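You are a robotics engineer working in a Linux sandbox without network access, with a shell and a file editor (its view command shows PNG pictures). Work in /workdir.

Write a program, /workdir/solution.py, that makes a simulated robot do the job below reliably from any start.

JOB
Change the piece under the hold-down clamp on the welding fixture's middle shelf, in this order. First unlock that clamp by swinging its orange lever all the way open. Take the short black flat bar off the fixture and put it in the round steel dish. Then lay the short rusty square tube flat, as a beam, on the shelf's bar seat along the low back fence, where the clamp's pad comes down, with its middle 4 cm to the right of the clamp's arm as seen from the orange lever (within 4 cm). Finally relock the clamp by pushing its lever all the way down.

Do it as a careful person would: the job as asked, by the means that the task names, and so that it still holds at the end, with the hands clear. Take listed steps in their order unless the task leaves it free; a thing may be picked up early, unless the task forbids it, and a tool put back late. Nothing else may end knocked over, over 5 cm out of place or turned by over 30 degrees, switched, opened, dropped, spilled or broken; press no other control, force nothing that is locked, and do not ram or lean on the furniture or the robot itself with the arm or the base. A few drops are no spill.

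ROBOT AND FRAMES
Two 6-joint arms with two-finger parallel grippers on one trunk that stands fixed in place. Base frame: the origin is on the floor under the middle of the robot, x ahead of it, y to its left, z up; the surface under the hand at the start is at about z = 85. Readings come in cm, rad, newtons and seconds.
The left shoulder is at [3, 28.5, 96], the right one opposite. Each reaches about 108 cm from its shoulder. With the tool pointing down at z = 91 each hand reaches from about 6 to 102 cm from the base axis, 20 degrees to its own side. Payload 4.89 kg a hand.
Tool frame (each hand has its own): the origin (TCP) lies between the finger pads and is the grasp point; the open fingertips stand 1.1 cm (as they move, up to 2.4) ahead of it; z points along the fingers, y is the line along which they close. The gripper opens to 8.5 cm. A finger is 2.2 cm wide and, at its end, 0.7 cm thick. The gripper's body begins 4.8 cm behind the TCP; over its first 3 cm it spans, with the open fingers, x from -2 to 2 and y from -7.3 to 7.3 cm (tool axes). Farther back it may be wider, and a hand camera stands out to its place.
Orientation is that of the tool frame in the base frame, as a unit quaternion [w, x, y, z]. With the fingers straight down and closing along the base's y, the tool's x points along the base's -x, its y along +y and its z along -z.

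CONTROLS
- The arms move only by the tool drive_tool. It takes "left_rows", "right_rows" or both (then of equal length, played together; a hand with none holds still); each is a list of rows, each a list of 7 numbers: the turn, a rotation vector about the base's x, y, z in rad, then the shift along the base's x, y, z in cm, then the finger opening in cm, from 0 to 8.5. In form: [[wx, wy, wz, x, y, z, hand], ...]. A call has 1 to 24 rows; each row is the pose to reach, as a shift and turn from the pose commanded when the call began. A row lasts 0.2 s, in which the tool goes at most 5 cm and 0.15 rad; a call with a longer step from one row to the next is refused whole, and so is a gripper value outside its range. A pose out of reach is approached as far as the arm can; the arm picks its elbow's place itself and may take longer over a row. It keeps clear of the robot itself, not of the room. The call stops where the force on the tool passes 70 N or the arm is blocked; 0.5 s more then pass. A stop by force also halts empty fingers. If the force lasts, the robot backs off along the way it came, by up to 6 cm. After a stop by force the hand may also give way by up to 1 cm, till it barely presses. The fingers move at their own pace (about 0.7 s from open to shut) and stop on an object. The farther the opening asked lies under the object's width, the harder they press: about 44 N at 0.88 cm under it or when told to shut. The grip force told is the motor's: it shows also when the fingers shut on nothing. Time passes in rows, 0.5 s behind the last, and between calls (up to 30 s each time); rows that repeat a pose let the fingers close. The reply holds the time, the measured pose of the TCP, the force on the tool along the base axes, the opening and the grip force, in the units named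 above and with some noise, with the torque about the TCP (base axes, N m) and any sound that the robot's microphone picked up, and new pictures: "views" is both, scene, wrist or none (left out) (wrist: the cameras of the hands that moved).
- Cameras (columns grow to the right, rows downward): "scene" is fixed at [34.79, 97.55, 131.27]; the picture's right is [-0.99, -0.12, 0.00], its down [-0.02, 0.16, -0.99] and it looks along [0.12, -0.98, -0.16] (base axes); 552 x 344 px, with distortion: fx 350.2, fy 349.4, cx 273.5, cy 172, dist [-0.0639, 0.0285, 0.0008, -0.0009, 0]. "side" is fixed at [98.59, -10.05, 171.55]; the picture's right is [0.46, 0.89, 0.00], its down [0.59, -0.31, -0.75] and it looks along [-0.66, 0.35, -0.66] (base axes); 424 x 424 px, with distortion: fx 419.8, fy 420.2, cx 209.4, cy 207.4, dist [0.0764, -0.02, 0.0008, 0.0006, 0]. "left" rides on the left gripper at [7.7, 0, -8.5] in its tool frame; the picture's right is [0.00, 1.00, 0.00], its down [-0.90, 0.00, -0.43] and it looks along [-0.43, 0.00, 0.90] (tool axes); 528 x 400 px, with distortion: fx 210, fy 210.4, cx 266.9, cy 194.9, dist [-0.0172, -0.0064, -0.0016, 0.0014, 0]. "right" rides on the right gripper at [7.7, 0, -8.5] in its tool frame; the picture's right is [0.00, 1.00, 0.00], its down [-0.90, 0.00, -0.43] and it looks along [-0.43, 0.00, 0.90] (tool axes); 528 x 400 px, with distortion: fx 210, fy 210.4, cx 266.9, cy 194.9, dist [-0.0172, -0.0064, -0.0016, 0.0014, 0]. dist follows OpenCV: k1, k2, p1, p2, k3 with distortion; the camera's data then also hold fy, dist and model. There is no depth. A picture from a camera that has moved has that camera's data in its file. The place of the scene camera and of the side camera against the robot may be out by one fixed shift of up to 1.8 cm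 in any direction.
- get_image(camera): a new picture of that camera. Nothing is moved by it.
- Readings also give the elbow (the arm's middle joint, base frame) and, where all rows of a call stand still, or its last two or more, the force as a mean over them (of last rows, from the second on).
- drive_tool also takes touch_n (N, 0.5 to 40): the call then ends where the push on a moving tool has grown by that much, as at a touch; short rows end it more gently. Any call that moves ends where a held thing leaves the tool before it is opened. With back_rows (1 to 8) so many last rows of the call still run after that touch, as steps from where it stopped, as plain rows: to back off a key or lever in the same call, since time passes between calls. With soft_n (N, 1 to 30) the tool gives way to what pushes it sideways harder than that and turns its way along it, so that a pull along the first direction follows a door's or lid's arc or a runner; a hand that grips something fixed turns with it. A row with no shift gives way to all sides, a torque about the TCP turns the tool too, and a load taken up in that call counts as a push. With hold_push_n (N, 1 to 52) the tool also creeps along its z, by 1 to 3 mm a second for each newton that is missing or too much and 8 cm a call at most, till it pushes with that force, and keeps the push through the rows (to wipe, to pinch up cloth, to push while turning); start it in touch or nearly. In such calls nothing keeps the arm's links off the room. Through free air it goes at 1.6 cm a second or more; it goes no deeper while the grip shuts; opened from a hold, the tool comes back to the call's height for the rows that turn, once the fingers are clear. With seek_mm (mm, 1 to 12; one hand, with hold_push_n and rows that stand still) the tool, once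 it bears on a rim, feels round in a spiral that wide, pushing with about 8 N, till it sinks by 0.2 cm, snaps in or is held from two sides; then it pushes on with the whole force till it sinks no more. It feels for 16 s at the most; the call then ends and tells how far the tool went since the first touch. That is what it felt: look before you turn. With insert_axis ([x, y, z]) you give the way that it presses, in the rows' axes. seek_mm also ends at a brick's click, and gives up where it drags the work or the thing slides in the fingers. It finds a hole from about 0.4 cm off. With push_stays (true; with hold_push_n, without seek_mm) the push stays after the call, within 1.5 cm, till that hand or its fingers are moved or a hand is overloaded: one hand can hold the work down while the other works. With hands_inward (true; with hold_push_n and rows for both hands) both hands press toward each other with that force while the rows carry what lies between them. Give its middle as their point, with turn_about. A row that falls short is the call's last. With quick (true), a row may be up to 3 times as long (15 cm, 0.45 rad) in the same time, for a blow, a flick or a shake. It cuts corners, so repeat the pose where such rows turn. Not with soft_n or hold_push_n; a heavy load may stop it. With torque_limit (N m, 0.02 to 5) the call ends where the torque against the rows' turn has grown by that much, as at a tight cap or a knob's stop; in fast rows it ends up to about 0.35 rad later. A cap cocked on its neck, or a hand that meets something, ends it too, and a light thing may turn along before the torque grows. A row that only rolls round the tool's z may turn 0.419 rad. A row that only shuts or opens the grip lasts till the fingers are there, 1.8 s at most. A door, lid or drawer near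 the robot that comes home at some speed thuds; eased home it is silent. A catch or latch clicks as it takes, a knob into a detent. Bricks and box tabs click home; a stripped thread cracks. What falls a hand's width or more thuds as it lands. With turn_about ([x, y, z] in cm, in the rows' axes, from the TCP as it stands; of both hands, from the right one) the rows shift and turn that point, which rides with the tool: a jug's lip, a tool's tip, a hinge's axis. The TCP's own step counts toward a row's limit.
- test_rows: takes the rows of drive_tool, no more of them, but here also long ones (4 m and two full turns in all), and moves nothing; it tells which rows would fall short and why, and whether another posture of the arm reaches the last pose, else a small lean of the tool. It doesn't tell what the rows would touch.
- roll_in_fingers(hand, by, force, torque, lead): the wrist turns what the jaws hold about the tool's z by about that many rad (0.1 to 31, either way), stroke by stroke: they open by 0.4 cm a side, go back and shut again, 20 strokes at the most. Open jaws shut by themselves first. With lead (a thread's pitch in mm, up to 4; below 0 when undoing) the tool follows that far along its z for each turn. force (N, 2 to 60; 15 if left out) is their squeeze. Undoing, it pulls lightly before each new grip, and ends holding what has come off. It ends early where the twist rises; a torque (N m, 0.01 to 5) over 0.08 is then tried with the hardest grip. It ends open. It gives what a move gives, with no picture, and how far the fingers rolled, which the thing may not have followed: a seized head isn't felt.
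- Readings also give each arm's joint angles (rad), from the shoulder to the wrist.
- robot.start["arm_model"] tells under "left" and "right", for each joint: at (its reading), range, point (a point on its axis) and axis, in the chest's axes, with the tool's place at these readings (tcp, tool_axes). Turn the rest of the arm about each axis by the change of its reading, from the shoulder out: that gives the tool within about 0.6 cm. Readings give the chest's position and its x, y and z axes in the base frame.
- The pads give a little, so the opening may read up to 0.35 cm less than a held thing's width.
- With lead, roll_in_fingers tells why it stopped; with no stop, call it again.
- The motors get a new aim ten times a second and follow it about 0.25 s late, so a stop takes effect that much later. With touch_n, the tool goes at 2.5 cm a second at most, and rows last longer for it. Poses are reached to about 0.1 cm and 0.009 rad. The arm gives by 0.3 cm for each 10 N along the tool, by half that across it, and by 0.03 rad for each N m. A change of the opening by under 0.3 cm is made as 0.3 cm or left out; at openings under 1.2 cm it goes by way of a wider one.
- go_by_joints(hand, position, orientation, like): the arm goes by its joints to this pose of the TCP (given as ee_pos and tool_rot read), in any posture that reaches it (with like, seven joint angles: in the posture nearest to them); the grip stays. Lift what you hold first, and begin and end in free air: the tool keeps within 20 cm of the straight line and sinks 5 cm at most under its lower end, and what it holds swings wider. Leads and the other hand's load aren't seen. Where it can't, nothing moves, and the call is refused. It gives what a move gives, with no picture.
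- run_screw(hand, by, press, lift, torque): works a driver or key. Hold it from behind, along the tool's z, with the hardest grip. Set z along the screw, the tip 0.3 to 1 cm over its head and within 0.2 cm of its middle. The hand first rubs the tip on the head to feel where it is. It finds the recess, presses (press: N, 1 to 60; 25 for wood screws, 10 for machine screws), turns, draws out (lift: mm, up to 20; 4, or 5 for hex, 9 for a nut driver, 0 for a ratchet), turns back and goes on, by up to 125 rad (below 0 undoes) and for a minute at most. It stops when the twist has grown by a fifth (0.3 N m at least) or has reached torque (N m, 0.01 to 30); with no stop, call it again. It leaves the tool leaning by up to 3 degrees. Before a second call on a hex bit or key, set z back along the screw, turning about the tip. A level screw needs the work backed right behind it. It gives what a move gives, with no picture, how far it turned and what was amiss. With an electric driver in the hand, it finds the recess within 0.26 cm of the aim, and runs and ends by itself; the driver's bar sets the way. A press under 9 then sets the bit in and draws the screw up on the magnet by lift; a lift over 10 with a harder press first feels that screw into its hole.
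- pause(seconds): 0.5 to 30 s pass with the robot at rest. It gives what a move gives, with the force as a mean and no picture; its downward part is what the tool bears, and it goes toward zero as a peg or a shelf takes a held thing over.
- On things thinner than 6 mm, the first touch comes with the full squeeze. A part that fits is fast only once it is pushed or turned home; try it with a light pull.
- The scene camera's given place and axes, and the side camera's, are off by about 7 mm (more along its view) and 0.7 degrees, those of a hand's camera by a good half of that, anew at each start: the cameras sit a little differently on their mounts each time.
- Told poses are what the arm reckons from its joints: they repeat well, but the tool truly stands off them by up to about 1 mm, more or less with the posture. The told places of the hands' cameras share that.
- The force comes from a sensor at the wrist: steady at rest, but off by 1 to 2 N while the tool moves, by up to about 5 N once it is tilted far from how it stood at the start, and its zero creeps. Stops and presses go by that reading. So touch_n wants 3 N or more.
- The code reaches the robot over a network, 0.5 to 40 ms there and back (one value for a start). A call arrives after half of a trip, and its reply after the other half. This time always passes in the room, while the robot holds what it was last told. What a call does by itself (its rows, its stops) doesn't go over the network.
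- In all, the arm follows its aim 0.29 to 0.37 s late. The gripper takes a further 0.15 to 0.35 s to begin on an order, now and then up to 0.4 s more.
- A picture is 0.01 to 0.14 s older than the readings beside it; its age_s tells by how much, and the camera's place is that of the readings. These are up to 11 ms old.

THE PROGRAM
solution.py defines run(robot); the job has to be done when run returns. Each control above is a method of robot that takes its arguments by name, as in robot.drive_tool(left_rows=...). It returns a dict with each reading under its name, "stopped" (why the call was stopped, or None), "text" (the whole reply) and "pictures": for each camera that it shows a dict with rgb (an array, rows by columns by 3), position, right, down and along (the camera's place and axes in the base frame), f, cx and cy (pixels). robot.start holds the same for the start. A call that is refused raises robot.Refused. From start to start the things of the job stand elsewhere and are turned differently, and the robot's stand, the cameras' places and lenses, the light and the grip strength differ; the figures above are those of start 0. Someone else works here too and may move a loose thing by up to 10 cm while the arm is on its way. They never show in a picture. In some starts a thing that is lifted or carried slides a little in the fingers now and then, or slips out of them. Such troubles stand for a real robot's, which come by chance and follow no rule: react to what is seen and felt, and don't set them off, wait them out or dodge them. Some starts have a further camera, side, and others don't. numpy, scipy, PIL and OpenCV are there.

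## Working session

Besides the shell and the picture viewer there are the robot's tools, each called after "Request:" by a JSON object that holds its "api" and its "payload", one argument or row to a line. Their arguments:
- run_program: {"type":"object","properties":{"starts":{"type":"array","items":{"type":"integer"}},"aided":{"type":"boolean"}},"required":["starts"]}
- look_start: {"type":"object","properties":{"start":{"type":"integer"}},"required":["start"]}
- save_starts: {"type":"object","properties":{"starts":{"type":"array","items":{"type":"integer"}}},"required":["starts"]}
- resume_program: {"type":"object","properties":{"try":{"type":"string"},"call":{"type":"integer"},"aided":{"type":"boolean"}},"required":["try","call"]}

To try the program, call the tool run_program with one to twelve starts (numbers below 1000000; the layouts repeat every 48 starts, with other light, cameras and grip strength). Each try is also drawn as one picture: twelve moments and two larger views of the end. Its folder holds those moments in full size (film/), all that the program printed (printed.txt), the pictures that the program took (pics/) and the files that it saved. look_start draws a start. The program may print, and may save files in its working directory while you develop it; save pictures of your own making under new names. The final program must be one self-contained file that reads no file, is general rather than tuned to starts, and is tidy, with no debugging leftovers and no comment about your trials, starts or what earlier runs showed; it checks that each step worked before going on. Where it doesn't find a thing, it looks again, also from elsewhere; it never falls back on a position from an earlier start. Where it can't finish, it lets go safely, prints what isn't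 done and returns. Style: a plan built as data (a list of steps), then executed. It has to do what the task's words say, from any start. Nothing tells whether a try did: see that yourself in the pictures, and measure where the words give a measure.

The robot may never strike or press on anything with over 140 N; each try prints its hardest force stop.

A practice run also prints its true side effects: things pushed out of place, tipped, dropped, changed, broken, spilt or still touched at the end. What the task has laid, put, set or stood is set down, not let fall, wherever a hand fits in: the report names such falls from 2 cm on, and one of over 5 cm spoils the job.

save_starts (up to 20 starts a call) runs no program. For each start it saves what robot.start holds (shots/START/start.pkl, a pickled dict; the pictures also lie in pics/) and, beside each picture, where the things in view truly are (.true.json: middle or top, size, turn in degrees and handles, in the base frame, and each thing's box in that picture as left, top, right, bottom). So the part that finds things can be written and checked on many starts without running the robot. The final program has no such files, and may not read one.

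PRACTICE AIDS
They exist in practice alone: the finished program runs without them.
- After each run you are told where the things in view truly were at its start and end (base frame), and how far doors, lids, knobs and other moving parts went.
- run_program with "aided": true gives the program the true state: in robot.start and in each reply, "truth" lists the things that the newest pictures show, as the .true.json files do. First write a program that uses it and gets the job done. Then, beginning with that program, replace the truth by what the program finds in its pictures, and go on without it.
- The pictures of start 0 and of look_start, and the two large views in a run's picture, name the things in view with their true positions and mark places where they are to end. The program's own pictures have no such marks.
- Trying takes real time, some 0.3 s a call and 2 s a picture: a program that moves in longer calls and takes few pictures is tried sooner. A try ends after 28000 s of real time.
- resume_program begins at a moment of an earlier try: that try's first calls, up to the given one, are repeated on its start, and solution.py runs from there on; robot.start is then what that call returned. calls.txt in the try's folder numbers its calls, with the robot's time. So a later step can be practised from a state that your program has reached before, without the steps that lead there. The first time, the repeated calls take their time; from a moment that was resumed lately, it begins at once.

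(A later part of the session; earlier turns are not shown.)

Request:
{"api": "run_program", "payload": {
  "starts": [3,13,47,11,29,5],
  "aided": true
}}

```text
start 3: the program ran to its end; ended at 1383 s after 417 calls; force stops 0; side effects: none; picture: runs/012_start3/film.png
truly, at the start (base frame, cm): middle clamp lever middle [77.8, 13.8, 116.8], turned to -0.0 degrees (shut 0.0, open 58.0); flat bar middle [94.0, 10.0, 112.9], turned -90.0 degrees; steel parts dish middle [65.4, -9.2, 87.1], turned 141.0 degrees; rusty tube end middle [70.4, 14.7, 86.3], turned 80.0 degrees; crossbar seat top [95.4, 15.1, 112.3], turned -90.0 degrees
truly, at the end (base frame, cm): middle clamp lever middle [78.9, 13.8, 123.6], turned to 55.0 degrees (shut 0.0, open 58.0); flat bar middle [65.4, -9.2, 87.3], turned -75.0 degrees; steel parts dish middle [65.4, -9.2, 87.1], turned 141.0 degrees; rusty tube end middle [95.4, 8.1, 113.6], turned -90.0 degrees; crossbar seat top [95.4, 15.1, 112.3], turned -90.0 degrees
truly, parts that move: middle clamp lever turns from 0 (shut) to 58 (open) degrees: -0 at the start, -0 to 57.9 on the way, 55 at the end; middle clamp bar turns from -1 (shut) to 82 (open) degrees: -0 at the start, -0 to 79.5 on the way, 71.4 at the end; right clamp bar turns from -1 (shut) to 82 (open) degrees: 0 at the start, 0 to 0 on the way, -0 at the end; right push clamp plunger slides from -1 (shut) to 14 (open) mm: 0 at the start, 0 to 0 on the way, -0 at the end; right push clamp lever turns from 0 (shut) to 98 (open) degrees: 0 at the start, 0 to 0 on the way, 0 at the end; right clamp lever turns from 0 (shut) to 58 (open) degrees: -0 at the start, -0 to -0 on the way, 0 at the end; left clamp bar turns from -1 (shut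) to 82 (open) degrees: 0 at the start, 0 to 0 on the way, -0 at the end; left push clamp lever turns from 0 (shut) to 98 (open) degrees: 98 at the start, 98 to 98 on the way, 98 at the end
Not done: lay the tube on the bar seat; relock the middle clamp; take the hands away.
clock 1383.5 calls 417 cpu 172.5

start 13: the program ran to its end; ended at 310 s after 131 calls; force stops 0; side effects: none; picture: runs/012_start13/film.png
truly, at the start (base frame, cm): middle clamp lever middle [62.8, 8.8, 116.8], turned to -0.0 degrees (shut 0.0, open 58.0); flat bar middle [79.0, 5.0, 112.9], turned -90.0 degrees; steel parts dish middle [49.9, -9.3, 87.1], turned -126.0 degrees; rusty tube end middle [52.6, 17.2, 86.3], turned 0.0 degrees; crossbar seat top [80.4, 10.1, 112.3], turned -90.0 degrees; right clamp bar middle [76.3, -21.0, 138.7], turned to 0.0 degrees (shut -1.0, open 82.0)
truly, at the end (base frame, cm): middle clamp lever middle [64.1, 8.8, 123.9], turned to 57.8 degrees (shut 0.0, open 58.0); flat bar middle [51.2, 30.4, 85.6], turned 155.0 degrees; steel parts dish middle [49.9, -9.3, 87.1], turned -126.0 degrees; rusty tube end middle [52.6, 17.2, 86.3], turned 0.0 degrees; crossbar seat top [80.4, 10.1, 112.3], turned -90.0 degrees
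truly, parts that move: middle clamp lever turns from 0 (shut) to 58 (open) degrees: -0 at the start, -0 to 58 on the way, 57.8 at the end; right clamp bar turns from -1 (shut) to 82 (open) degrees: 0 at the start, 0 to 0 on the way, -0 at the end; middle clamp bar turns from -1 (shut) to 82 (open) degrees: -0 at the start, -0 to 79.7 on the way, 79.1 at the end; right clamp lever turns from 0 (shut) to 58 (open) degrees: -0 at the start, -0 to -0 on the way, 0 at the end; left clamp bar turns from -1 (shut) to 82 (open) degrees: 0 at the start, 0 to 0 on the way, -0 at the end; left push clamp lever turns from 0 (shut) to 98 (open) degrees: 98 at the start, 98 to 98 on the way, 98 at the end; left clamp lever turns from 0 (shut) to 58 (open) degrees: 0 at the start, 0 to 0 on the way, 0 at the end; torch trigger slides from 0 (shut) to 5 (open) mm: -0 at the start, -0 to -0 on the way, -0 at the end
Trying to put the flat bar in the dish: the left arm was held up: stopped in row 13 (left hand): the held thing left the tool; the commanded pose is now the measured one.
The flat bar slipped out of the left hand.
Trying to put the flat bar in the dish: no hand can take the flat bar where it lies.
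Trying to put the flat bar in the dish: no hand can take the flat bar where it lies.
Trying to put the flat bar in the dish: no hand can take the flat bar where it lies.
Trying to put the flat bar in the dish: no hand can take the flat bar where it lies.
Trying to put the flat bar in the dish: no hand can take the flat bar where it lies.
Trying to put the flat bar in the dish: no hand can take the flat bar where it lies.
Trying to put the flat bar in the dish: no hand can take the flat bar where it lies.
Trying to put the flat bar in the dish: no hand can take the flat bar where it lies.
Trying to put the flat bar in the dish: no hand can take the flat bar where it lies.
Trying to put the flat bar in the dish: no hand can take the flat bar where it lies.
Trying to put the flat bar in the dish: no hand can take the flat bar where it lies.
Not done: put the flat bar in the dish; lay the tube on the bar seat; relock the middle clamp; take the hands away.
clock 310.2 calls 131 cpu 33.0

start 47: the program ran to its end; ended at 328 s after 144 calls; force stops 0; side effects: none; picture: runs/012_start47/film.png
truly, at the start (base frame, cm): middle clamp lever middle [42.8, 18.8, 116.8], turned to -0.0 degrees (shut 0.0, open 58.0); flat bar middle [59.0, 15.0, 112.9], turned -90.0 degrees; steel parts dish middle [32.3, -25.7, 87.1], turned -145.0 degrees; rusty tube end middle [39.2, 10.7, 86.3], turned 107.0 degrees; crossbar seat top [60.4, 20.1, 112.3], turned -90.0 degrees; right clamp bar middle [56.3, -11.0, 138.7], turned to 0.0 degrees (shut -1.0, open 82.0); right push clamp lever middle [59.7, -18.6, 133.5], turned to 0.0 degrees (shut 0.0, open 98.0); right clamp lever middle [57.9, -24.5, 138.7], turned to -0.0 degrees (shut 0.0, open 58.0);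 middle clamp bar middle [56.4, 18.8, 118.2], turned to -0.0 degrees (shut -1.0, open 82.0); left clamp bar middle [56.3, 51.2, 138.1], turned to 0.0 degrees (shut -1.0, open 82.0); foot plate middle [60.9, -7.6, 104.8], turned -90.0 degrees; left push clamp lever middle [57.1, 53.6, 133.6], turned to 98.0 degrees (shut 0.0, open 98.0); left push clamp plunger middle [61.1, 52.0, 133.6], slid to 1.21 (shut -0.1, open 1.4); welding fixture middle [58.7, 19.8, 115.6], turned -90.0 degrees
truly, at the end (base frame, cm): middle clamp lever middle [42.8, 18.8, 116.8], turned to -0.0 degrees (shut 0.0, open 58.0); flat bar middle [32.3, -25.7, 87.3], turned -1.0 degrees; steel parts dish middle [32.3, -25.7, 87.1], turned -145.0 degrees; rusty tube end middle [60.3, 14.8, 113.6], turned 90.0 degrees; crossbar seat top [60.4, 20.1, 112.3], turned -90.0 degrees; left clamp bar middle [56.3, 51.2, 138.1], turned to -0.0 degrees (shut -1.0, open 82.0); left push clamp lever middle [57.1, 53.6, 133.6], turned to 98.0 degrees (shut 0.0, open 98.0); left push clamp plunger middle [61.1, 52.0, 133.6], slid to 1.21 (shut -0.1, open 1.4); left clamp lever middle [57.9, 64.7, 138.1], turned to 0.0 degrees (shut 0.0, open 58.0); right clamp lever middle [57.9, -24.5, 138.7], turned to 0.0 degrees (shut 0.0, open 58.0); foot plate middle [27.7, -45.6, 91.3], turned -87.0 degrees; foot plate middle [28.3, -45.2, 90.7], turned -90.0 degrees; foot plate middle [28.0, -45.3, 90.1], turned -90.0 degrees; foot plate middle [27.5, -45.1, 89.5], turned -88.0 degrees; right push clamp lever middle [59.7, -18.6, 133.5], turned to 0.0 degrees (shut 0.0, open 98.0)
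truly, parts that move: middle clamp lever turns from 0 (shut) to 58 (open) degrees: -0 at the start, -0 to 57.9 on the way, -0 at the end; right clamp bar turns from -1 (shut) to 82 (open) degrees: 0 at the start, 0 to 0 on the way, -0 at the end; right push clamp lever turns from 0 (shut) to 98 (open) degrees: 0 at the start, 0 to 0 on the way, 0 at the end; right clamp lever turns from 0 (shut) to 58 (open) degrees: -0 at the start, -0 to -0 on the way, 0 at the end; middle clamp bar turns from -1 (shut) to 82 (open) degrees: -0 at the start, -0 to 79.5 on the way, 0 at the end; left clamp bar turns from -1 (shut) to 82 (open) degrees: 0 at the start, 0 to 0 on the way, -0 at the end; left push clamp lever turns from 0 (shut) to 98 (open) degrees: 98 at the start, 98 to 98 on the way, 98 at the end; left push clamp plunger slides from -1 (shut) to 14 (open) mm: 12.1 at the start, 12.1 to 12.1 on the way, 12.1 at the end
Trying to lay the tube on the bar seat: the left arm was held up: stopped in row 6 (left hand): the held thing left the tool; the commanded pose is now the measured one.
The square tube slipped out of the left hand.
Trying to lay the tube on the bar seat: the left arm was held up: stopped in row 10 (left hand): the held thing left the tool; the commanded pose is now the measured one.
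The square tube slipped out of the left hand.
clock 327.6 calls 144 cpu 20.0

start 11: the program ran to its end; ended at 228 s after 100 calls; force stops 0; side effects: none; picture: runs/012_start11/film.png
truly, at the start (base frame, cm): middle clamp lever middle [62.8, 18.8, 116.8], turned to -0.0 degrees (shut 0.0, open 58.0); flat bar middle [79.0, 15.0, 112.9], turned -90.0 degrees; steel parts dish middle [48.8, -27.9, 87.1], turned -104.0 degrees; rusty tube end middle [53.5, 26.1, 86.3], turned -64.0 degrees; crossbar seat top [80.4, 20.1, 112.3], turned -90.0 degrees; right clamp bar middle [76.3, -11.0, 138.7], turned to 0.0 degrees (shut -1.0, open 82.0); right clamp lever middle [77.9, -24.5, 138.7], turned to -0.0 degrees (shut 0.0, open 58.0); right push clamp lever middle [79.7, -18.6, 133.5], turned to 0.0 degrees (shut 0.0, open 98.0)
truly, at the end (base frame, cm): middle clamp lever middle [62.8, 18.8, 116.8], turned to -0.0 degrees (shut 0.0, open 58.0); flat bar middle [48.8, -27.9, 87.4], turned -75.0 degrees; steel parts dish middle [48.8, -27.9, 87.1], turned -104.0 degrees; rusty tube end middle [80.4, 14.7, 113.6], turned -90.0 degrees; crossbar seat top [80.4, 20.1, 112.3], turned -90.0 degrees
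truly, parts that move: middle clamp lever turns from 0 (shut) to 58 (open) degrees: -0 at the start, -0 to 57.8 on the way, -0 at the end; right clamp bar turns from -1 (shut) to 82 (open) degrees: 0 at the start, 0 to 0 on the way, -0 at the end; right clamp lever turns from 0 (shut) to 58 (open) degrees: -0 at the start, -0 to -0 on the way, 0 at the end; right push clamp lever turns from 0 (shut) to 98 (open) degrees: 0 at the start, 0 to 0 on the way, 0 at the end; middle clamp bar turns from -1 (shut) to 82 (open) degrees: -0 at the start, -0 to 79.3 on the way, 0 at the end; left clamp bar turns from -1 (shut) to 82 (open) degrees: 0 at the start, 0 to 0 on the way, -0 at the end; left push clamp lever turns from 0 (shut) to 98 (open) degrees: 98 at the start, 98 to 98 on the way, 98 at the end; torch trigger slides from 0 (shut) to 5 (open) mm: -0 at the start, -0 to -0 on the way, -0 at the end
clock 228.1 calls 100 cpu 11.9

start 29: the program ran to its end; ended at 207 s after 96 calls; force stops 0; side effects: scrap end on the floor; picture: runs/012_start29/film.png
truly, at the start (base frame, cm): middle clamp lever middle [57.8, 13.8, 116.8], turned to -0.0 degrees (shut 0.0, open 58.0); flat bar middle [74.0, 10.0, 112.9], turned -90.0 degrees; steel parts dish middle [41.2, -15.9, 87.1], turned 81.0 degrees; rusty tube end middle [51.4, 4.4, 86.3], turned 80.0 degrees; crossbar seat top [75.4, 15.1, 112.3], turned -90.0 degrees; right clamp bar middle [71.3, -16.0, 138.7], turned to 0.0 degrees (shut -1.0, open 82.0); right push clamp lever middle [74.7, -23.6, 133.5], turned to 0.0 degrees (shut 0.0, open 98.0); right clamp lever middle [72.9, -29.5, 138.7], turned to -0.0 degrees (shut 0.0, open 58.0); middle clamp bar middle [71.4, 13.8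, 118.2], turned to -0.0 degrees (shut -1.0, open 82.0)
truly, at the end (base frame, cm): middle clamp lever middle [59.1, 13.8, 123.9], turned to 57.8 degrees (shut 0.0, open 58.0); flat bar middle [41.3, -16.2, 87.0], turned -64.0 degrees; steel parts dish middle [41.3, -16.2, 87.1], turned 77.0 degrees; rusty tube end middle [41.6, -1.5, 1.3], turned -107.0 degrees; crossbar seat top [75.4, 15.1, 112.3], turned -90.0 degrees
truly, parts that move: middle clamp lever turns from 0 (shut) to 58 (open) degrees: -0 at the start, -0 to 58 on the way, 57.8 at the end; right clamp bar turns from -1 (shut) to 82 (open) degrees: 0 at the start, 0 to 0 on the way, -0 at the end; right push clamp lever turns from 0 (shut) to 98 (open) degrees: 0 at the start, 0 to 0 on the way, 0 at the end; right clamp lever turns from 0 (shut) to 58 (open) degrees: -0 at the start, -0 to -0 on the way, 0 at the end; middle clamp bar turns from -1 (shut) to 82 (open) degrees: -0 at the start, -0 to 79.7 on the way, 79.3 at the end; left clamp bar turns from -1 (shut) to 82 (open) degrees: 0 at the start, 0 to 0 on the way, -0 at the end; left push clamp plunger slides from -1 (shut) to 14 (open) mm: 12.1 at the start, 12.1 to 12.1 on the way, 12.1 at the end; left push clamp lever turns from 0 (shut) to 98 (open) degrees: 98 at the start, 98 to 98 on the way, 98 at the end
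Trying to put the flat bar in the dish: the flat bar caught on something or slipped.
The flat bar slipped out of the left hand.
Trying to lay the tube on the bar seat: the left arm was held up: stopped in row 10 (left hand): the held thing left the tool; the commanded pose is now the measured one.
The square tube slipped out of the left hand.
Trying to lay the tube on the bar seat: no camera can be taken to where it should look.
Trying to lay the tube on the bar seat: no camera can be taken to where it should look.
Trying to lay the tube on the bar seat: no camera can be taken to where it should look.
Trying to lay the tube on the bar seat: no camera can be taken to where it should look.
Trying to lay the tube on the bar seat: no camera can be taken to where it should look.
Trying to lay the tube on the bar seat: no camera can be taken to where it should look.
Trying to lay the tube on the bar seat: no camera can be taken to where it should look.
Trying to lay the tube on the bar seat: no camera can be taken to where it should look.
Trying to lay the tube on the bar seat: no camera can be taken to where it should look.
Trying to lay the tube on the bar seat: no camera can be taken to where it should look.
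Trying to lay the tube on the bar seat: no camera can be taken to where it should look.
Trying to lay the tube on the bar seat: no camera can be taken to where it should look.
Trying to lay the tube on the bar seat: no camera can be taken to where it should look.
Trying to lay the tube on the bar seat: no camera can be taken to where it should look.
Not done: lay the tube on the bar seat; relock the middle clamp; take the hands away.
clock 206.8 calls 96 cpu 13.1

start 5: the program ran to its end; ended at 139 s after 74 calls; force stops 0; side effects: none; picture: runs/012_start5/film.png
truly, at the start (base frame, cm): middle clamp lever middle [67.8, 13.8, 116.8], turned to -0.0 degrees (shut 0.0, open 58.0); flat bar middle [84.0, 10.0, 112.9], turned -90.0 degrees; steel parts dish middle [58.5, -32.0, 87.1], turned -109.0 degrees; rusty tube end middle [58.1, 19.5, 86.3], turned 162.0 degrees; crossbar seat top [85.4, 15.1, 112.3], turned -90.0 degrees; right clamp bar middle [81.3, -16.0, 138.7], turned to 0.0 degrees (shut -1.0, open 82.0)
truly, at the end (base frame, cm): middle clamp lever middle [69.1, 13.8, 123.9], turned to 57.9 degrees (shut 0.0, open 58.0); flat bar middle [82.8, 13.6, 112.9], turned -91.0 degrees; steel parts dish middle [58.5, -32.0, 87.1], turned -109.0 degrees; rusty tube end middle [58.1, 19.5, 86.3], turned 162.0 degrees; crossbar seat top [85.4, 15.1, 112.3], turned -90.0 degrees
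truly, parts that move: middle clamp lever turns from 0 (shut) to 58 (open) degrees: -0 at the start, -0 to 58 on the way, 57.9 at the end; right clamp bar turns from -1 (shut) to 82 (open) degrees: 0 at the start, 0 to 0 on the way, -0 at the end; middle clamp bar turns from -1 (shut) to 82 (open) degrees: -0 at the start, -0 to 79.7 on the way, 79.6 at the end; right push clamp lever turns from 0 (shut) to 98 (open) degrees: 0 at the start, 0 to 0 on the way, 0 at the end; right clamp lever turns from 0 (shut) to 58 (open) degrees: -0 at the start, -0 to -0 on the way, 0 at the end; left clamp bar turns from -1 (shut) to 82 (open) degrees: 0 at the start, 0 to 0 on the way, -0 at the end; left push clamp lever turns from 0 (shut) to 98 (open) degrees: 98 at the start, 98 to 98 on the way, 98 at the end; left clamp lever turns from 0 (shut) to 58 (open) degrees: -0 at the start, -0 to -0 on the way, 0 at the end
Trying to put the flat bar in the dish: the fingers did not close squarely on the flat bar.
Trying to put the flat bar in the dish: no hand can take the flat bar where it lies.
Trying to put the flat bar in the dish: no hand can take the flat bar where it lies.
Trying to put the flat bar in the dish: no hand can take the flat bar where it lies.
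Trying to put the flat bar in the dish: no hand can take the flat bar where it lies.
Trying to put the flat bar in the dish: no hand can take the flat bar where it lies.
Trying to put the flat bar in the dish: no hand can take the flat bar where it lies.
Trying to put the flat bar in the dish: no hand can take the flat bar where it lies.
Trying to put the flat bar in the dish: no hand can take the flat bar where it lies.
Trying to put the flat bar in the dish: no hand can take the flat bar where it lies.
Trying to put the flat bar in the dish: no hand can take the flat bar where it lies.
Trying to put the flat bar in the dish: no hand can take the flat bar where it lies.
Trying to put the flat bar in the dish: no hand can take the flat bar where it lies.
Trying to put the flat bar in the dish: no hand can take the flat bar where it lies.
Not done: put the flat bar in the dish; lay the tube on the bar seat; relock the middle clamp; take the hands away.
clock 138.9 calls 74 cpu 20.1
```

```bash
cd /workdir; for s in 13 47 29; do echo "== $s"; grep -B7 -A2 "left the tool" runs/012_start$s/log.txt | grep -v "look\|^Trying" | cut -c1-190; done; echo == 5; grep -A14 "Done: unlock" runs/012_start5/log.txt | cut -c1-190; grep "true flat" runs/012_start5/log.txt | head -4
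```

```text
== 13
    true flat bar (array([-19.7,  24.8, -32.5]), -131.0, 90)
    feel False [82] left at [-19.71  24.83 -28.07] err [-0.01  0.03  0.  ] F [0.19 0.41 0.87] w 3.36
    feel False [83] left at [-19.72  24.83 -30.75] err [-0.02  0.03  0.02] F [0.23 0.15 0.39] w 3.36
    fingers 0.0 [85] left at [-19.73  24.82 -30.75] err [-0.03  0.02  0.02] F [-0.11  0.32  1.63] w 1.2 ff 36.9
    feel False [86] left at [-19.7  24.8 -28.1] err [ 0.    0.   -0.03] F [ 0.14  0.16 -3.08] w 1.2
    feel False [87] left at [-19.72  24.82 -21.78] err [-0.02  0.02 -0.01] F [-0.14  0.72 -3.61] w 1.2
      [88] stop: stopped in row 13 (left hand): the held thing left the tool [] F [0.4, 0.1, 0.6]
The flat bar slipped out of the left hand.
    travel [90] left at [-27.45   4.29  -3.73] err [ 0.05  0.01 -0.02] F [-0.2  1.3  0.4] w 8.48 z [ 0.26  0.   -0.97] clk 243.4
== 47
    true square tube (array([-10.7,  -8.1, -32.8]), 107.0, 0)
    feel False [64] left at [-11.12  -6.88 -28.87] err [-0.06  0.05 -0.  ] F [ 0.91 -0.82 -1.21] w 4.72
    feel False [65] left at [-10.76  -8.1  -31.27] err [-0.06  0.    0.  ] F [ 1.07 -0.7  -1.17] w 4.72
    fingers 0.0 [67] left at [-10.76  -8.1  -31.27] err [-0.06  0.    0.  ] F [ 0.93 -0.42 -0.48] w 2.52 ff 37.2
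    feel False [68] left at [-10.79  -8.1  -28.57] err [-0.09  0.    0.  ] F [ 0.88 -0.76 -2.98] w 2.52
    feel False [69] left at [-10.78  -8.1  -22.28] err [-0.08  0.   -0.01] F [ 1.14 -1.18 -3.19] w 2.52
      [70] stop: stopped in row 6 (left hand): the held thing left the tool [] F [1.9, -0.8, -1.4]
The square tube slipped out of the left hand.
    travel [72] left at [-27.54   4.31  -3.68] err [-0.04  0.03  0.03] F [ 1.1  0.5 -0.8] w 8.52 z [ 0.26  0.   -0.96] clk 172.1
--
    true square tube (array([-18.5, -11.2, -32.8]), 94.0, 0)
    feel False [86] left at [-18.35 -14.15 -28.81] err [-0.06  0.04  0.  ] F [ 0.95 -0.16 -0.07] w 4.72
    feel False [87] left at [-18.33 -14.16 -31.48] err [-0.04  0.03  0.03] F [ 1.03 -0.3  -0.13] w 4.72
    fingers 0.0 [89] left at [-18.33 -14.16 -31.46] err [-0.04  0.03  0.05] F [ 0.68 -0.29  0.28] w 2.56 ff 36.5
    feel False [90] left at [-18.33 -14.14 -28.8 ] err [-0.04  0.05  0.01] F [ 0.72  0.11 -1.98] w 2.56
    feel False [91] left at [-18.36 -14.14 -22.5 ] err [-0.07  0.05  0.01] F [ 1.04 -0.47 -2.38] w 2.56
      [92] stop: stopped in row 10 (left hand): the held thing left the tool [] F [2.2, -1.0, -0.7]
The square tube slipped out of the left hand.
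    travel [95] left at [-27.49   4.24  -3.73] err [ 0.01 -0.04 -0.02] F [ 0.2 -0.1 -0.9] w 8.48 z [ 0.26  0.   -0.97] clk 218.2
== 29
    LIFT flat bar [ 9.1 -3.8 -6.2] left grip [ 3.5  -0.    1.93] z [-0.  0. -1.] spot [-23.7 -29.7 -31.5]
    travel [30] left at [ 8.6  -7.84  1.72] err [ 0.   -0.04 -0.01] F [0.3 0.6 0.5] w 5.4 z [ 0.12  0.   -0.99] clk 63.4
    true flat bar (array([ 9.1, -3.8, -6.2]), -90.0, 0)
    feel False [33] left at [ 9.03 -7.36 -2.73] err [-0.07 -0.06  0.04] F [0.63 0.01 0.35] w 5.4
    feel False [34] left at [ 9.04 -7.35 -4.25] err [-0.06 -0.05  0.02] F [ 0.25 -0.2   0.17] w 5.4
    fingers 0.0 [36] left at [ 9.03 -7.36 -4.24] err [-0.07 -0.06  0.03] F [ 0.71 -0.09  2.47] w 3.21 ff 41.8
      [37] stop: stopped in row 7 (left hand): the held thing left the tool [] F [0.5, -0.1, -0.2]
    feel True [37] left at [ 8.37 -8.34 -2.29] err [0. 0. 0.] F [ 0.52  0.34 -0.74] w 0.0
--
    true square tube (array([-13.5,  -9.4, -32.8]), 80.0, 0)
    feel False [79] left at [-13.99 -12.38 -28.79] err [ 0.03 -0.03  0.02] F [0.1  0.48 0.15] w 4.71
    feel False [80] left at [-14.06 -12.36 -31.51] err [-0.04 -0.01  0.  ] F [0.25 0.49 0.5 ] w 4.71
    fingers 0.0 [82] left at [-14.07 -12.35 -31.5 ] err [-0.05  0.    0.01] F [0.07 0.66 0.85] w 2.52 ff 41.9
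    feel False [83] left at [-14.07 -12.39 -28.79] err [-0.05 -0.04  0.02] F [ 0.25  0.2  -1.82] w 2.52
    feel False [84] left at [-14.07 -12.37 -22.55] err [-0.05 -0.02 -0.04] F [ 0.3   0.09 -2.16] w 2.52
      [85] stop: stopped in row 10 (left hand): the held thing left the tool ['heard: thud, thud, thud'] F [-0.1, 0.8, -0.8]
The square tube slipped out of the left hand.
    travel [88] left at [-27.48   4.3   -3.68] err [0.02 0.02 0.03] F [0.2 0.  0.6] w 8.52 z [ 0.26 -0.   -0.97] clk 187.9
== 5
Done: unlock the middle clamp.
    travel [28] left at [-1.18 -4.92 11.57] err [-0.04 -0.02  0.03] F [ 0.2  0.9 -0.4] w 8.52 z [ 0.51  0.   -0.86] clk 60.5
    look [29]
    true flat bar (array([ 9.1, -3.8, -6.2]), -90.0, 0)
    SLIDE flat bar [ 9.1 -3.8 -6.2] left grip [ 7.   -0.86 -0.  ] z [-0.45  0.89  0.  ] spot [ 9.1 -6.7 -6.2]
    travel [32] left at [  2.78 -13.8   -6.22] err [ 0.04 -0.   -0.02] F [ 2.5  2.4 -2.2] w 3.44 z [ 0.89  0.45 -0.  ] clk 69.0
    feel False [33] left at [  8.3  -10.84  -6.23] err [ 0.06 -0.04 -0.03] F [ 2.27  2.32 -2.74] w 3.44
    fingers 0.0 [35] left at [  8.3  -10.84  -6.23] err [ 0.06 -0.04 -0.03] F [ 2.12  2.52 -2.85] w 0.0 ff 18.9
    fingers 3.4 [37] left at [  8.3  -10.84  -6.23] err [0. 0. 0.] F [ 2.11  2.52 -2.89] w 3.4 ff 0.1
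    feel False [38] left at [  2.72 -13.81  -6.22] err [-0.02 -0.01 -0.02] F [ 2.99  2.69 -2.79] w 3.4
Trying to put the flat bar in the dish: the fingers did not close squarely on the flat bar.
    travel [43] left at [-1.13 -4.87 11.57] err [0.01 0.03 0.03] F [0.9 0.6 0.2] w 8.52 z [ 0.51 -0.   -0.86] clk 98.0
    look [44]
    true flat bar (array([ 7.9, -0.2, -6.2]), -91.0, 0)
Trying to put the flat bar in the dish: no hand can take the flat bar where it lies.
    true flat bar (array([ 9.1, -3.8, -6.2]), -90.0, 0)
    true flat bar (array([ 9.1, -3.8, -6.2]), -90.0, 0)
    true flat bar (array([ 7.9, -0.2, -6.2]), -91.0, 0)
    true flat bar (array([ 7.9, -0.2, -6.2]), -91.0, 0)
```

```bash
cd /workdir; grep -A62 "Done: put" runs/012_start3/log.txt | grep -v look | cut -c1-170; cat /tmp/m_none.txt | grep -v "^ok" | cut -c1-250; wc -l /tmp/m_*
```

```text
Done: put the flat bar in the dish.
    travel [98] left at [-18.41   0.95 -15.73] err [-0.02  0.05 -0.04] F [ 1.3 -0.2  1.6] w 8.48 z [ 0.25  0.01 -0.97] clk 269.4
    true square tube (array([-14.5,   0.9, -32.8]), 80.0, 0)
    LIFT square tube [-14.5    0.9  -32.85] left grip [ 4.5  -0.    1.58] z [-0.39  0.   -0.92] spot [10.48 -6.2  -5.55]
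    travel [100] left at [-13.55   6.41 -22.46] err [-0.01  0.04  0.03] F [ 1.2  0.2 -0.3] w 4.68 z [-0.07 -0.39 -0.92] clk 275.8
    true square tube (array([-14.5,   0.9, -32.8]), 80.0, 0)
    feel False [103] left at [-13.55   6.36 -28.75] err [-0.01 -0.01  0.04] F [ 1.2   1.   -0.69] w 4.68
    feel False [104] left at [-13.72   5.34 -31.2 ] err [-0.    0.01  0.07] F [ 1.26  0.7  -0.76] w 4.68
    fingers 0.0 [106] left at [-13.72   5.34 -31.2 ] err [-0.    0.01  0.07] F [ 1.17  1.01 -0.61] w 2.52 ff 29.2
    feel False [107] left at [-13.73   5.32 -28.58] err [-0.01 -0.01 -0.01] F [ 0.57  1.1  -2.67] w 2.52
    feel False [108] left at [-13.72   5.29 -22.3 ] err [-0.   -0.04 -0.03] F [ 1.14  0.63 -3.  ] w 2.52
    travel [117] left at [  2.41 -15.2   -3.02] err [0.01 0.   0.03] F [2.7 0.3 2.8] w 2.52 z [0.92 0.4  0.  ] clk 327.5
    held [-3.5  -0.    3.25] nominal [-3.53 -0.    3.21] yaw -90.0 tilt 90 [114.8, 117.4]
    feel False [120] left at [  8.19 -11.71  -3.48] err [ 0.03 -0.02  0.07] F [ 2.37 -0.25  1.56] w 2.52
    feel False [121] left at [  8.23 -10.7   -5.  ] err [-0.03 -0.01  0.05] F [ 2.67 -0.04  1.34] w 2.52
      [122] stop: stopped in row 8 (left hand): touch [] F [3.1, 0.8, 4.8]
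    feel True [122] left at [  8.27 -10.73  -5.51] err [0. 0. 0.] F [3.1 0.8 4.8] w 2.52
      [124] stop: stopped in row 11 (left hand): touch [] F [1.4, 0.6, 2.5]
    feel True [124] left at [  8.88 -10.69  -5.37] err [0. 0. 0.] F [1.4 0.6 2.5] w 2.52
    fingers 3.5 [127] left at [  8.88 -10.69  -5.46] err [0. 0. 0.] F [2.86 0.66 3.45] w 3.48 ff 0.0
    feel False [128] left at [  3.26 -13.62  -5.42] err [-0.03  0.07  0.05] F [2.81 0.23 3.08] w 3.48
    travel [130] left at [-4.01 -7.31  9.  ] err [-0.02 -0.01 -0.03] F [1.6 0.5 0.1] w 8.52 z [ 0.71  0.   -0.71] clk 356.1
    true square tube (array([10.5, -6.2, -5.5]), -90.0, 90)
    SLIDE square tube [10.5  -6.2  -5.55] right grip [ 6.6  -0.    1.18] z [-0.45  0.   -0.89] spot [10.48 -4.15 -5.55]
    travel [134] left at [-60.93  32.15  14.9 ] err [-0.03 -0.05  0.  ] F [-0.1  1.1  0.3] w 8.52 z [-0.01  0.   -1.  ] clk 372.0
    travel [137] right at [  3.81 -15.78  -5.55] err [-0.01  0.02  0.  ] F [-5.9  6.8 -0.5] w 4.76 z [ 0.89  0.45 -0.  ] clk 382.9
    feel False [138] right at [  9.32 -12.81  -5.55] err [-0.   -0.01  0.  ] F [-6.06  7.04 -0.09] w 4.76
    fingers 0.0 [140] right at [  9.31 -12.82  -5.53] err [-0.01 -0.02  0.02] F [-6.22  6.8   0.73] w 2.52 ff 28.6
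      [141] stop: stopped in row 5 (right hand): the arm was blocked (forearm on something outside) [] F [-7.8, 5.5, 0.1]
    feel True [141] right at [  9.32 -12.65  -5.55] err [0. 0. 0.] F [-7.8  5.5  0.1] w 2.52
    fingers 4.7 [143] right at [  9.32 -12.67  -5.51] err [0. 0. 0.] F [-6.46  6.35 -0.46] w 4.68 ff 0.1
    feel False [144] right at [  4.   -15.54  -5.8 ] err [ 0.18  0.11 -0.25] F [-5.73  6.97 -0.28] w 4.68
    travel [147] right at [-60.87 -59.72  14.96] err [0.03 0.08 0.06] F [ 0.7 -0.1  0.8] w 4.68 z [ 0.  0. -1.] clk 414.5
    travel [149] left at [-4.   -7.14  8.96] err [-0.01  0.01  0.03] F [1.4 1.1 1.2] w 8.52 z [ 0.71 -0.   -0.71] clk 424.9
    true square tube (array([10.5, -6. , -5.5]), -90.0, 90)
    SLIDE square tube [10.5  -6.   -5.55] right grip [ 6.6  -0.    1.18] z [-0.45  0.   -0.89] spot [10.48 -4.15 -5.55]
    travel [153] left at [-60.85  32.23  14.89] err [ 0.05  0.03 -0.01] F [-0.4  0.   0.3] w 8.52 z [-0.  0. -1.] clk 441.6
    travel [156] right at [  3.77 -15.61  -5.56] err [-0.05 -0.01 -0.01] F [-5.9  6.5 -0.1] w 4.68 z [ 0.89  0.45 -0.  ] clk 452.4
    feel False [157] right at [  9.29 -12.62  -5.55] err [-0.03 -0.02  0.  ] F [-6.    6.52 -0.18] w 4.68
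    fingers 0.0 [159] right at [  9.29 -12.63  -5.53] err [-0.03 -0.03  0.02] F [-6.03  6.15  0.16] w 2.52 ff 28.2
      [160] stop: stopped in row 5 (right hand): the arm was blocked (forearm on something outside) [] F [-6.2, 5.8, -0.4]
    feel True [160] right at [  9.31 -12.58  -5.55] err [0. 0. 0.] F [-6.2  5.8 -0.4] w 2.52
    fingers 4.7 [162] right at [  9.3  -12.59  -5.51] err [0. 0. 0.] F [-6.01  6.29 -0.56] w 4.68 ff 0.1
    feel False [163] right at [  3.99 -15.43  -5.75] err [ 0.18  0.15 -0.2 ] F [-5.75  6.95 -0.94] w 4.68
    travel [166] right at [-60.94 -59.79  14.9 ] err [-0.04  0.01  0.  ] F [ 0.6 -0.8  0.5] w 4.68 z [ 0.  0. -1.] clk 483.6
    travel [168] left at [-4.01 -7.07  8.96] err [-0.03  0.01  0.02] F [1.5 0.5 1.1] w 8.52 z [ 0.71  0.   -0.71] clk 494.0
    true square tube (array([10.5, -5.9, -5.5]), -90.0, 90)
    SLIDE square tube [10.5  -5.9  -5.55] right grip [ 6.6  -0.    1.18] z [-0.45  0.   -0.89] spot [10.48 -4.15 -5.55]
    travel [172] left at [-60.88  32.21  14.89] err [ 0.02  0.01 -0.01] F [-0.9 -0.1  0.3] w 8.52 z [-0. -0. -1.] clk 509.7
    travel [175] right at [  3.82 -15.56  -5.6 ] err [-0.   -0.06 -0.05] F [-5.9  6.9 -0.4] w 4.68 z [0.89 0.45 0.  ] clk 524.6
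    feel False [176] right at [  9.26 -12.58  -5.56] err [-0.06 -0.08 -0.01] F [-6.41  6.53 -0.76] w 4.68
    fingers 0.0 [178] right at [  9.27 -12.57  -5.59] err [-0.05 -0.07 -0.04] F [-6.69  6.5   0.97] w 2.56 ff 29.4
      [179] stop: stopped in row 4 (right hand): the arm was blocked (forearm on something outside) [] F [-6.6, 7.5, -0.6]
    feel True [179] right at [  9.27 -12.58  -5.59] err [0. 0. 0.] F [-6.6  7.5 -0.6] w 2.56
    fingers 4.7 [181] right at [  9.24 -12.57  -5.54] err [0. 0. 0.] F [-6.8   6.76 -0.74] w 4.68 ff 0.2
    feel False [182] right at [  4.   -15.56  -5.78] err [ 0.23  0.02 -0.19] F [-5.59  6.87 -0.65] w 4.68
    travel [185] right at [-60.84 -59.76  14.87] err [ 0.06  0.04 -0.03] F [ 0.2 -0.3  0.5] w 4.68 z [ 0.  0. -1.] clk 556.1
FAIL 8 0 px50,24 None [] ['3x no camera can be taken to where it should look.', '3x there is no free way for the right arm.', '1x find the fixture; unlock the middle clamp; put the flat bar in the dish; lay the tube on the bar seat; relock the middle
FAIL 17 0 px50,24 None [] ['3x no camera can be taken to where it should look.', '3x there is no free way for the right arm.', '1x find the fixture; unlock the middle clamp; put the flat bar in the dish; lay the tube on the bar seat; relock the middl
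   48 /tmp/m_bar.txt
   48 /tmp/m_none.txt
   96 total
```

```bash
cd /workdir; grep -v "^ok" /tmp/m_bar.txt | cut -c1-150; grep -c ^ok /tmp/m_bar.txt; grep "^ok" /tmp/m_bar.txt | cut -c1-90 | head -30;  sed -n 80,90p runs/012_start29/calls.txt; ls runs/012_start29/film; grep -B16 "true flat bar (array(\[-19.7" runs/012_start13/log.txt | head -18 | cut -c1-160
```

```text
FAIL 0 1 px55,19 flat bar ['flat bar->[ 5.7 -0.3] 93'] ['14x no hand can take the flat bar where it lies.', '1x put the flat bar in the dish; lay the 
FAIL 1 1 px55,14 flat bar ['flat bar->[6.2 2.7] 86'] ['14x no hand can take the flat bar where it lies.', '1x put the flat bar in the dish; lay the tu
FAIL 2 1 px65,24 flat bar ['flat bar->[ 9.5 -0.6] 89'] ['14x no hand can take the flat bar where it lies.', '1x put the flat bar in the dish; lay the 
FAIL 3 1 px85,14 flat bar ['flat bar->[7.8 3. ] 90'] ['14x no hand can take the flat bar where it lies.', '1x put the flat bar in the dish; lay the tu
FAIL 4 1 px55,24 flat bar ['flat bar->[ 8.  -0.9] 85'] ['14x no hand can take the flat bar where it lies.', '1x put the flat bar in the dish; lay the 
FAIL 5 1 px75,14 flat bar ['flat bar->[9.8 1.4] 87'] ['14x no hand can take the flat bar where it lies.', '1x put the flat bar in the dish; lay the tu
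FAIL 7 1 px55,24 flat bar ['flat bar->[6.2 0.6] 90'] ['14x no hand can take the flat bar where it lies.', '1x put the flat bar in the dish; lay the tu
FAIL 8 1 px50,24 flat bar [] ['3x no camera can be taken to where it should look.', '3x there is no free way for the right arm.', '1x find the fixture
FAIL 9 1 px60,19 flat bar ['flat bar->[8.5 1.5] 90'] ['14x no hand can take the flat bar where it lies.', '1x put the flat bar in the dish; lay the tu
FAIL 11 1 px70,19 flat bar ['flat bar->[5.2 3.3] 90'] ['14x no hand can take the flat bar where it lies.', '1x put the flat bar in the dish; lay the t
FAIL 13 1 px70,9 flat bar ['flat bar->[ 9.  -0.1] 84', 'short'] ['14x no hand can take the flat bar where it lies.', '1x put the flat bar in the dish;
FAIL 15 1 px70,19 flat bar ['flat bar->[8.  1.3] 90'] ['14x no hand can take the flat bar where it lies.', '1x put the flat bar in the dish; lay the t
FAIL 16 1 px55,24 flat bar ['flat bar->[7.5 1.3] 85'] ['14x no hand can take the flat bar where it lies.', '1x put the flat bar in the dish; lay the t
FAIL 17 1 px50,24 flat bar [] ['3x no camera can be taken to where it should look.', '3x there is no free way for the right arm.', '1x find the fixtur
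FAIL 18 1 px80,29 flat bar ['flat bar->[ 6.9 -0.4] 90'] ['14x no hand can take the flat bar where it lies.', '1x put the flat bar in the dish; lay the
FAIL 19 1 px60,29 flat bar ['flat bar->[ 6.2 -1.5] 87'] ['14x no hand can take the flat bar where it lies.', '1x put the flat bar in the dish; lay the
FAIL 22 1 px70,19 flat bar ['flat bar->[ 9.2 -0.2] 95'] ['14x no hand can take the flat bar where it lies.', '1x put the flat bar in the dish; lay the
FAIL 25 1 px55,24 flat bar ['flat bar->[5.9 0.9] 94'] ['14x no hand can take the flat bar where it lies.', '1x put the flat bar in the dish; lay the t
FAIL 28 1 px80,19 flat bar ['flat bar->[6.  0.8] 83'] ['14x no hand can take the flat bar where it lies.', '1x put the flat bar in the dish; lay the t
FAIL 29 1 px65,14 flat bar ['flat bar->[6.8 0.2] 90'] ['14x no hand can take the flat bar where it lies.', '1x put the flat bar in the dish; lay the t
FAIL 30 1 px50,19 flat bar ['flat bar->[7.  3.1] 85'] ['14x no hand can take the flat bar where it lies.', '1x put the flat bar in the dish; lay the t
FAIL 31 1 px55,24 flat bar ['flat bar->[ 6.1 -2.1] 84'] ['14x no hand can take the flat bar where it lies.', '1x put the flat bar in the dish; lay the
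FAIL 33 1 px55,19 flat bar ['flat bar->[7.6 3.7] 97'] ['14x no hand can take the flat bar where it lies.', '1x put the flat bar in the dish; lay the t
FAIL 34 1 px50,19 flat bar ['flat bar->[9.2 3. ] 92'] ['14x no hand can take the flat bar where it lies.', '1x put the flat bar in the dish; lay the t
FAIL 38 1 px55,19 flat bar ['flat bar->[ 8.8 -0.8] 83'] ['14x no hand can take the flat bar where it lies.', '1x put the flat bar in the dish; lay the
FAIL 41 1 px55,24 flat bar ['flat bar->[7.2 1.7] 93'] ['14x no hand can take the flat bar where it lies.', '1x put the flat bar in the dish; lay the t
FAIL 42 1 px55,24 flat bar ['flat bar->[8.2 2. ] 92'] ['14x no hand can take the flat bar where it lies.', '1x put the flat bar in the dish; lay the t
FAIL 43 1 px70,19 flat bar ['flat bar->[6.9 4. ] 90'] ['14x no hand can take the flat bar where it lies.', '1x put the flat bar in the dish; lay the t
FAIL 44 1 px55,14 flat bar ['flat bar->[9.6 4.7] 87'] ['14x no hand can take the flat bar where it lies.', '1x put the flat bar in the dish; lay the t
FAIL 45 1 px50,19 flat bar ['flat bar->[ 5.5 -0.3] 91'] ['14x no hand can take the flat bar where it lies.', '1x put the flat bar in the dish; lay the
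FAIL 47 1 px50,19 flat bar ['flat bar->[9.7 1.5] 87'] ['14x no hand can take the flat bar where it lies.', '1x put the flat bar in the dish; lay the t
17
ok   6 1 px80,19 flat bar ['flat bar->[ 5.8 -3.6] 87'] [] clock 290.8999999999936 calls 14
ok   10 1 px50,19 flat bar ['flat bar->[ 6.5 -6.3] 89'] [] clock 186.7999999999983 calls 9
ok   12 1 px70,19 flat bar ['flat bar->[ 6.2 -2.9] 95'] [] clock 192.99999999999804 calls 
ok   14 1 px55,14 flat bar ['flat bar->[ 6.6 -6.3] 85'] [] clock 180.09999999999866 calls 
ok   20 1 px55,14 flat bar ['flat bar->[ 5.9 -6.5] 89'] [] clock 185.39999999999839 calls 
ok   21 1 px50,19 flat bar ['flat bar->[ 6.1 -3.9] 88'] [] clock 184.19999999999843 calls 
ok   23 1 px65,24 flat bar ['flat bar->[ 6.7 -5.9] 85'] [] clock 184.59999999999843 calls 
ok   24 1 px50,19 flat bar ['flat bar->[ 9.5 -6.8] 84'] [] clock 184.09999999999843 calls 
ok   26 1 px55,24 flat bar ['flat bar->[ 8.2 -6.7] 83'] [] clock 176.09999999999883 calls 
ok   27 1 px50,19 flat bar ['flat bar->[ 6.2 -4.6] 93'] [] clock 189.59999999999815 calls 
ok   32 1 px50,19 flat bar ['flat bar->[ 5.8 -2.6] 94'] [] clock 255.39999999999517 calls 
ok   35 1 px60,19 flat bar ['flat bar->[ 6.2 -5.2] 97'] [] clock 186.99999999999835 calls 
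ok   36 1 px55,14 flat bar ['flat bar->[ 6.2 -6.7] 91'] [] clock 191.69999999999814 calls 
ok   37 1 px50,9 flat bar ['flat bar->[ 6.2 -4.6] 89'] [] clock 204.59999999999755 calls 1
ok   39 1 px50,19 flat bar ['flat bar->[ 6.1 -3.2] 95'] [] clock 190.09999999999815 calls 
ok   40 1 px85,14 flat bar ['flat bar->[ 7.  -6.5] 90'] [] clock 307.0999999999927 calls 1
ok   46 1 px80,19 flat bar ['flat bar->[ 8.5 -6.8] 92'] [] clock 294.69999999999334 calls 
80 167.4 s drive_tool
81 168.8 s drive_tool
82 170.1 s drive_tool
83 172.4 s drive_tool
84 176.0 s drive_tool
85 179.1 s drive_tool
86 180.4 s drive_tool
87 184.3 s drive_tool
88 187.9 s drive_tool
89 187.9 s get_image
90 191.1 s drive_tool
00_0s.png
01_12s.png
02_28s.png
03_48s.png
04_59s.png
05_80s.png
06_91s.png
07_114s.png
08_129s.png
09_155s.png
10_176s.png
11_207s.png
    travel [56] left at [  1.53 -14.23  -6.24] err [-0.1  -0.03 -0.04] F [-0.4  0.6  1.4] w 3.44 z [ 0.92  0.39 -0.  ] clk 148.9
    feel False [57] left at [  7.04 -11.25  -6.2 ] err [-0.09 -0.05  0.  ] F [-0.62  0.66  0.76] w 3.44
    fingers 0.0 [59] left at [  7.03 -11.26  -6.17] err [-0.1  -0.06  0.03] F [-0.75  0.72  2.57] w 1.2 ff 36.9
    feel False [60] left at [  6.37 -12.23  -4.17] err [-0.06 -0.03  0.03] F [-0.69  1.14 -2.75] w 1.2
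    feel False [61] left at [  0.53 -15.77  -3.69] err [-0.1  -0.07  0.01] F [-1.05  1.25 -2.92] w 1.2
    travel [68] left at [-21.49  20.14 -21.73] err [-0.    0.02 -0.02] F [-0.1 -0.2 -3.3] w 1.2 z [-0.05  0.6  -0.8 ] clk 193.1
    look [69]
    held [-2.66 -0.02  4.33] nominal [-3.37  0.    3.57] yaw -129.0 tilt 120 [92.2, 97.4]
    feel False [71] left at [-20.85  20.06 -27.13] err [0.04 0.03 0.03] F [-0.68  0.23 -3.57] w 1.2
      [72] stop: stopped in row 20 (left hand): touch [] F [0.0, 0.1, -2.7]
    feel True [72] left at [-20.9   20.05 -29.07] err [0. 0. 0.] F [ 0.   0.1 -2.7] w 1.2
    fingers 2.2 [74] left at [-20.9   20.05 -29.07] err [0. 0. 0.] F [ 0.38  0.25 -0.3 ] w 2.24 ff 0.0
    feel False [75] left at [-20.77  18.41 -26.91] err [ 0.01 -0.    0.02] F [-0.84  0.21 -0.25] w 2.24
    feel False [76] left at [-20.82  18.43 -20.61] err [-0.04  0.02  0.02] F [ 0.19 -0.21 -0.23] w 2.24
    travel [77] left at [-18.27  24.02 -13.99] err [ 0.06 -0.03  0.01] F [0.2 0.6 0.6] w 8.53 z [-0.  0. -1.] clk 214.4
    look [78]
    true flat bar (array([-19.7,  24.8, -32.5]), -131.0, 90)
   PLAN flat bar left grip [-0.   -1.73 -0.  ] z [0. 1. 0.] spot [-19.    24.   -32.41]
```

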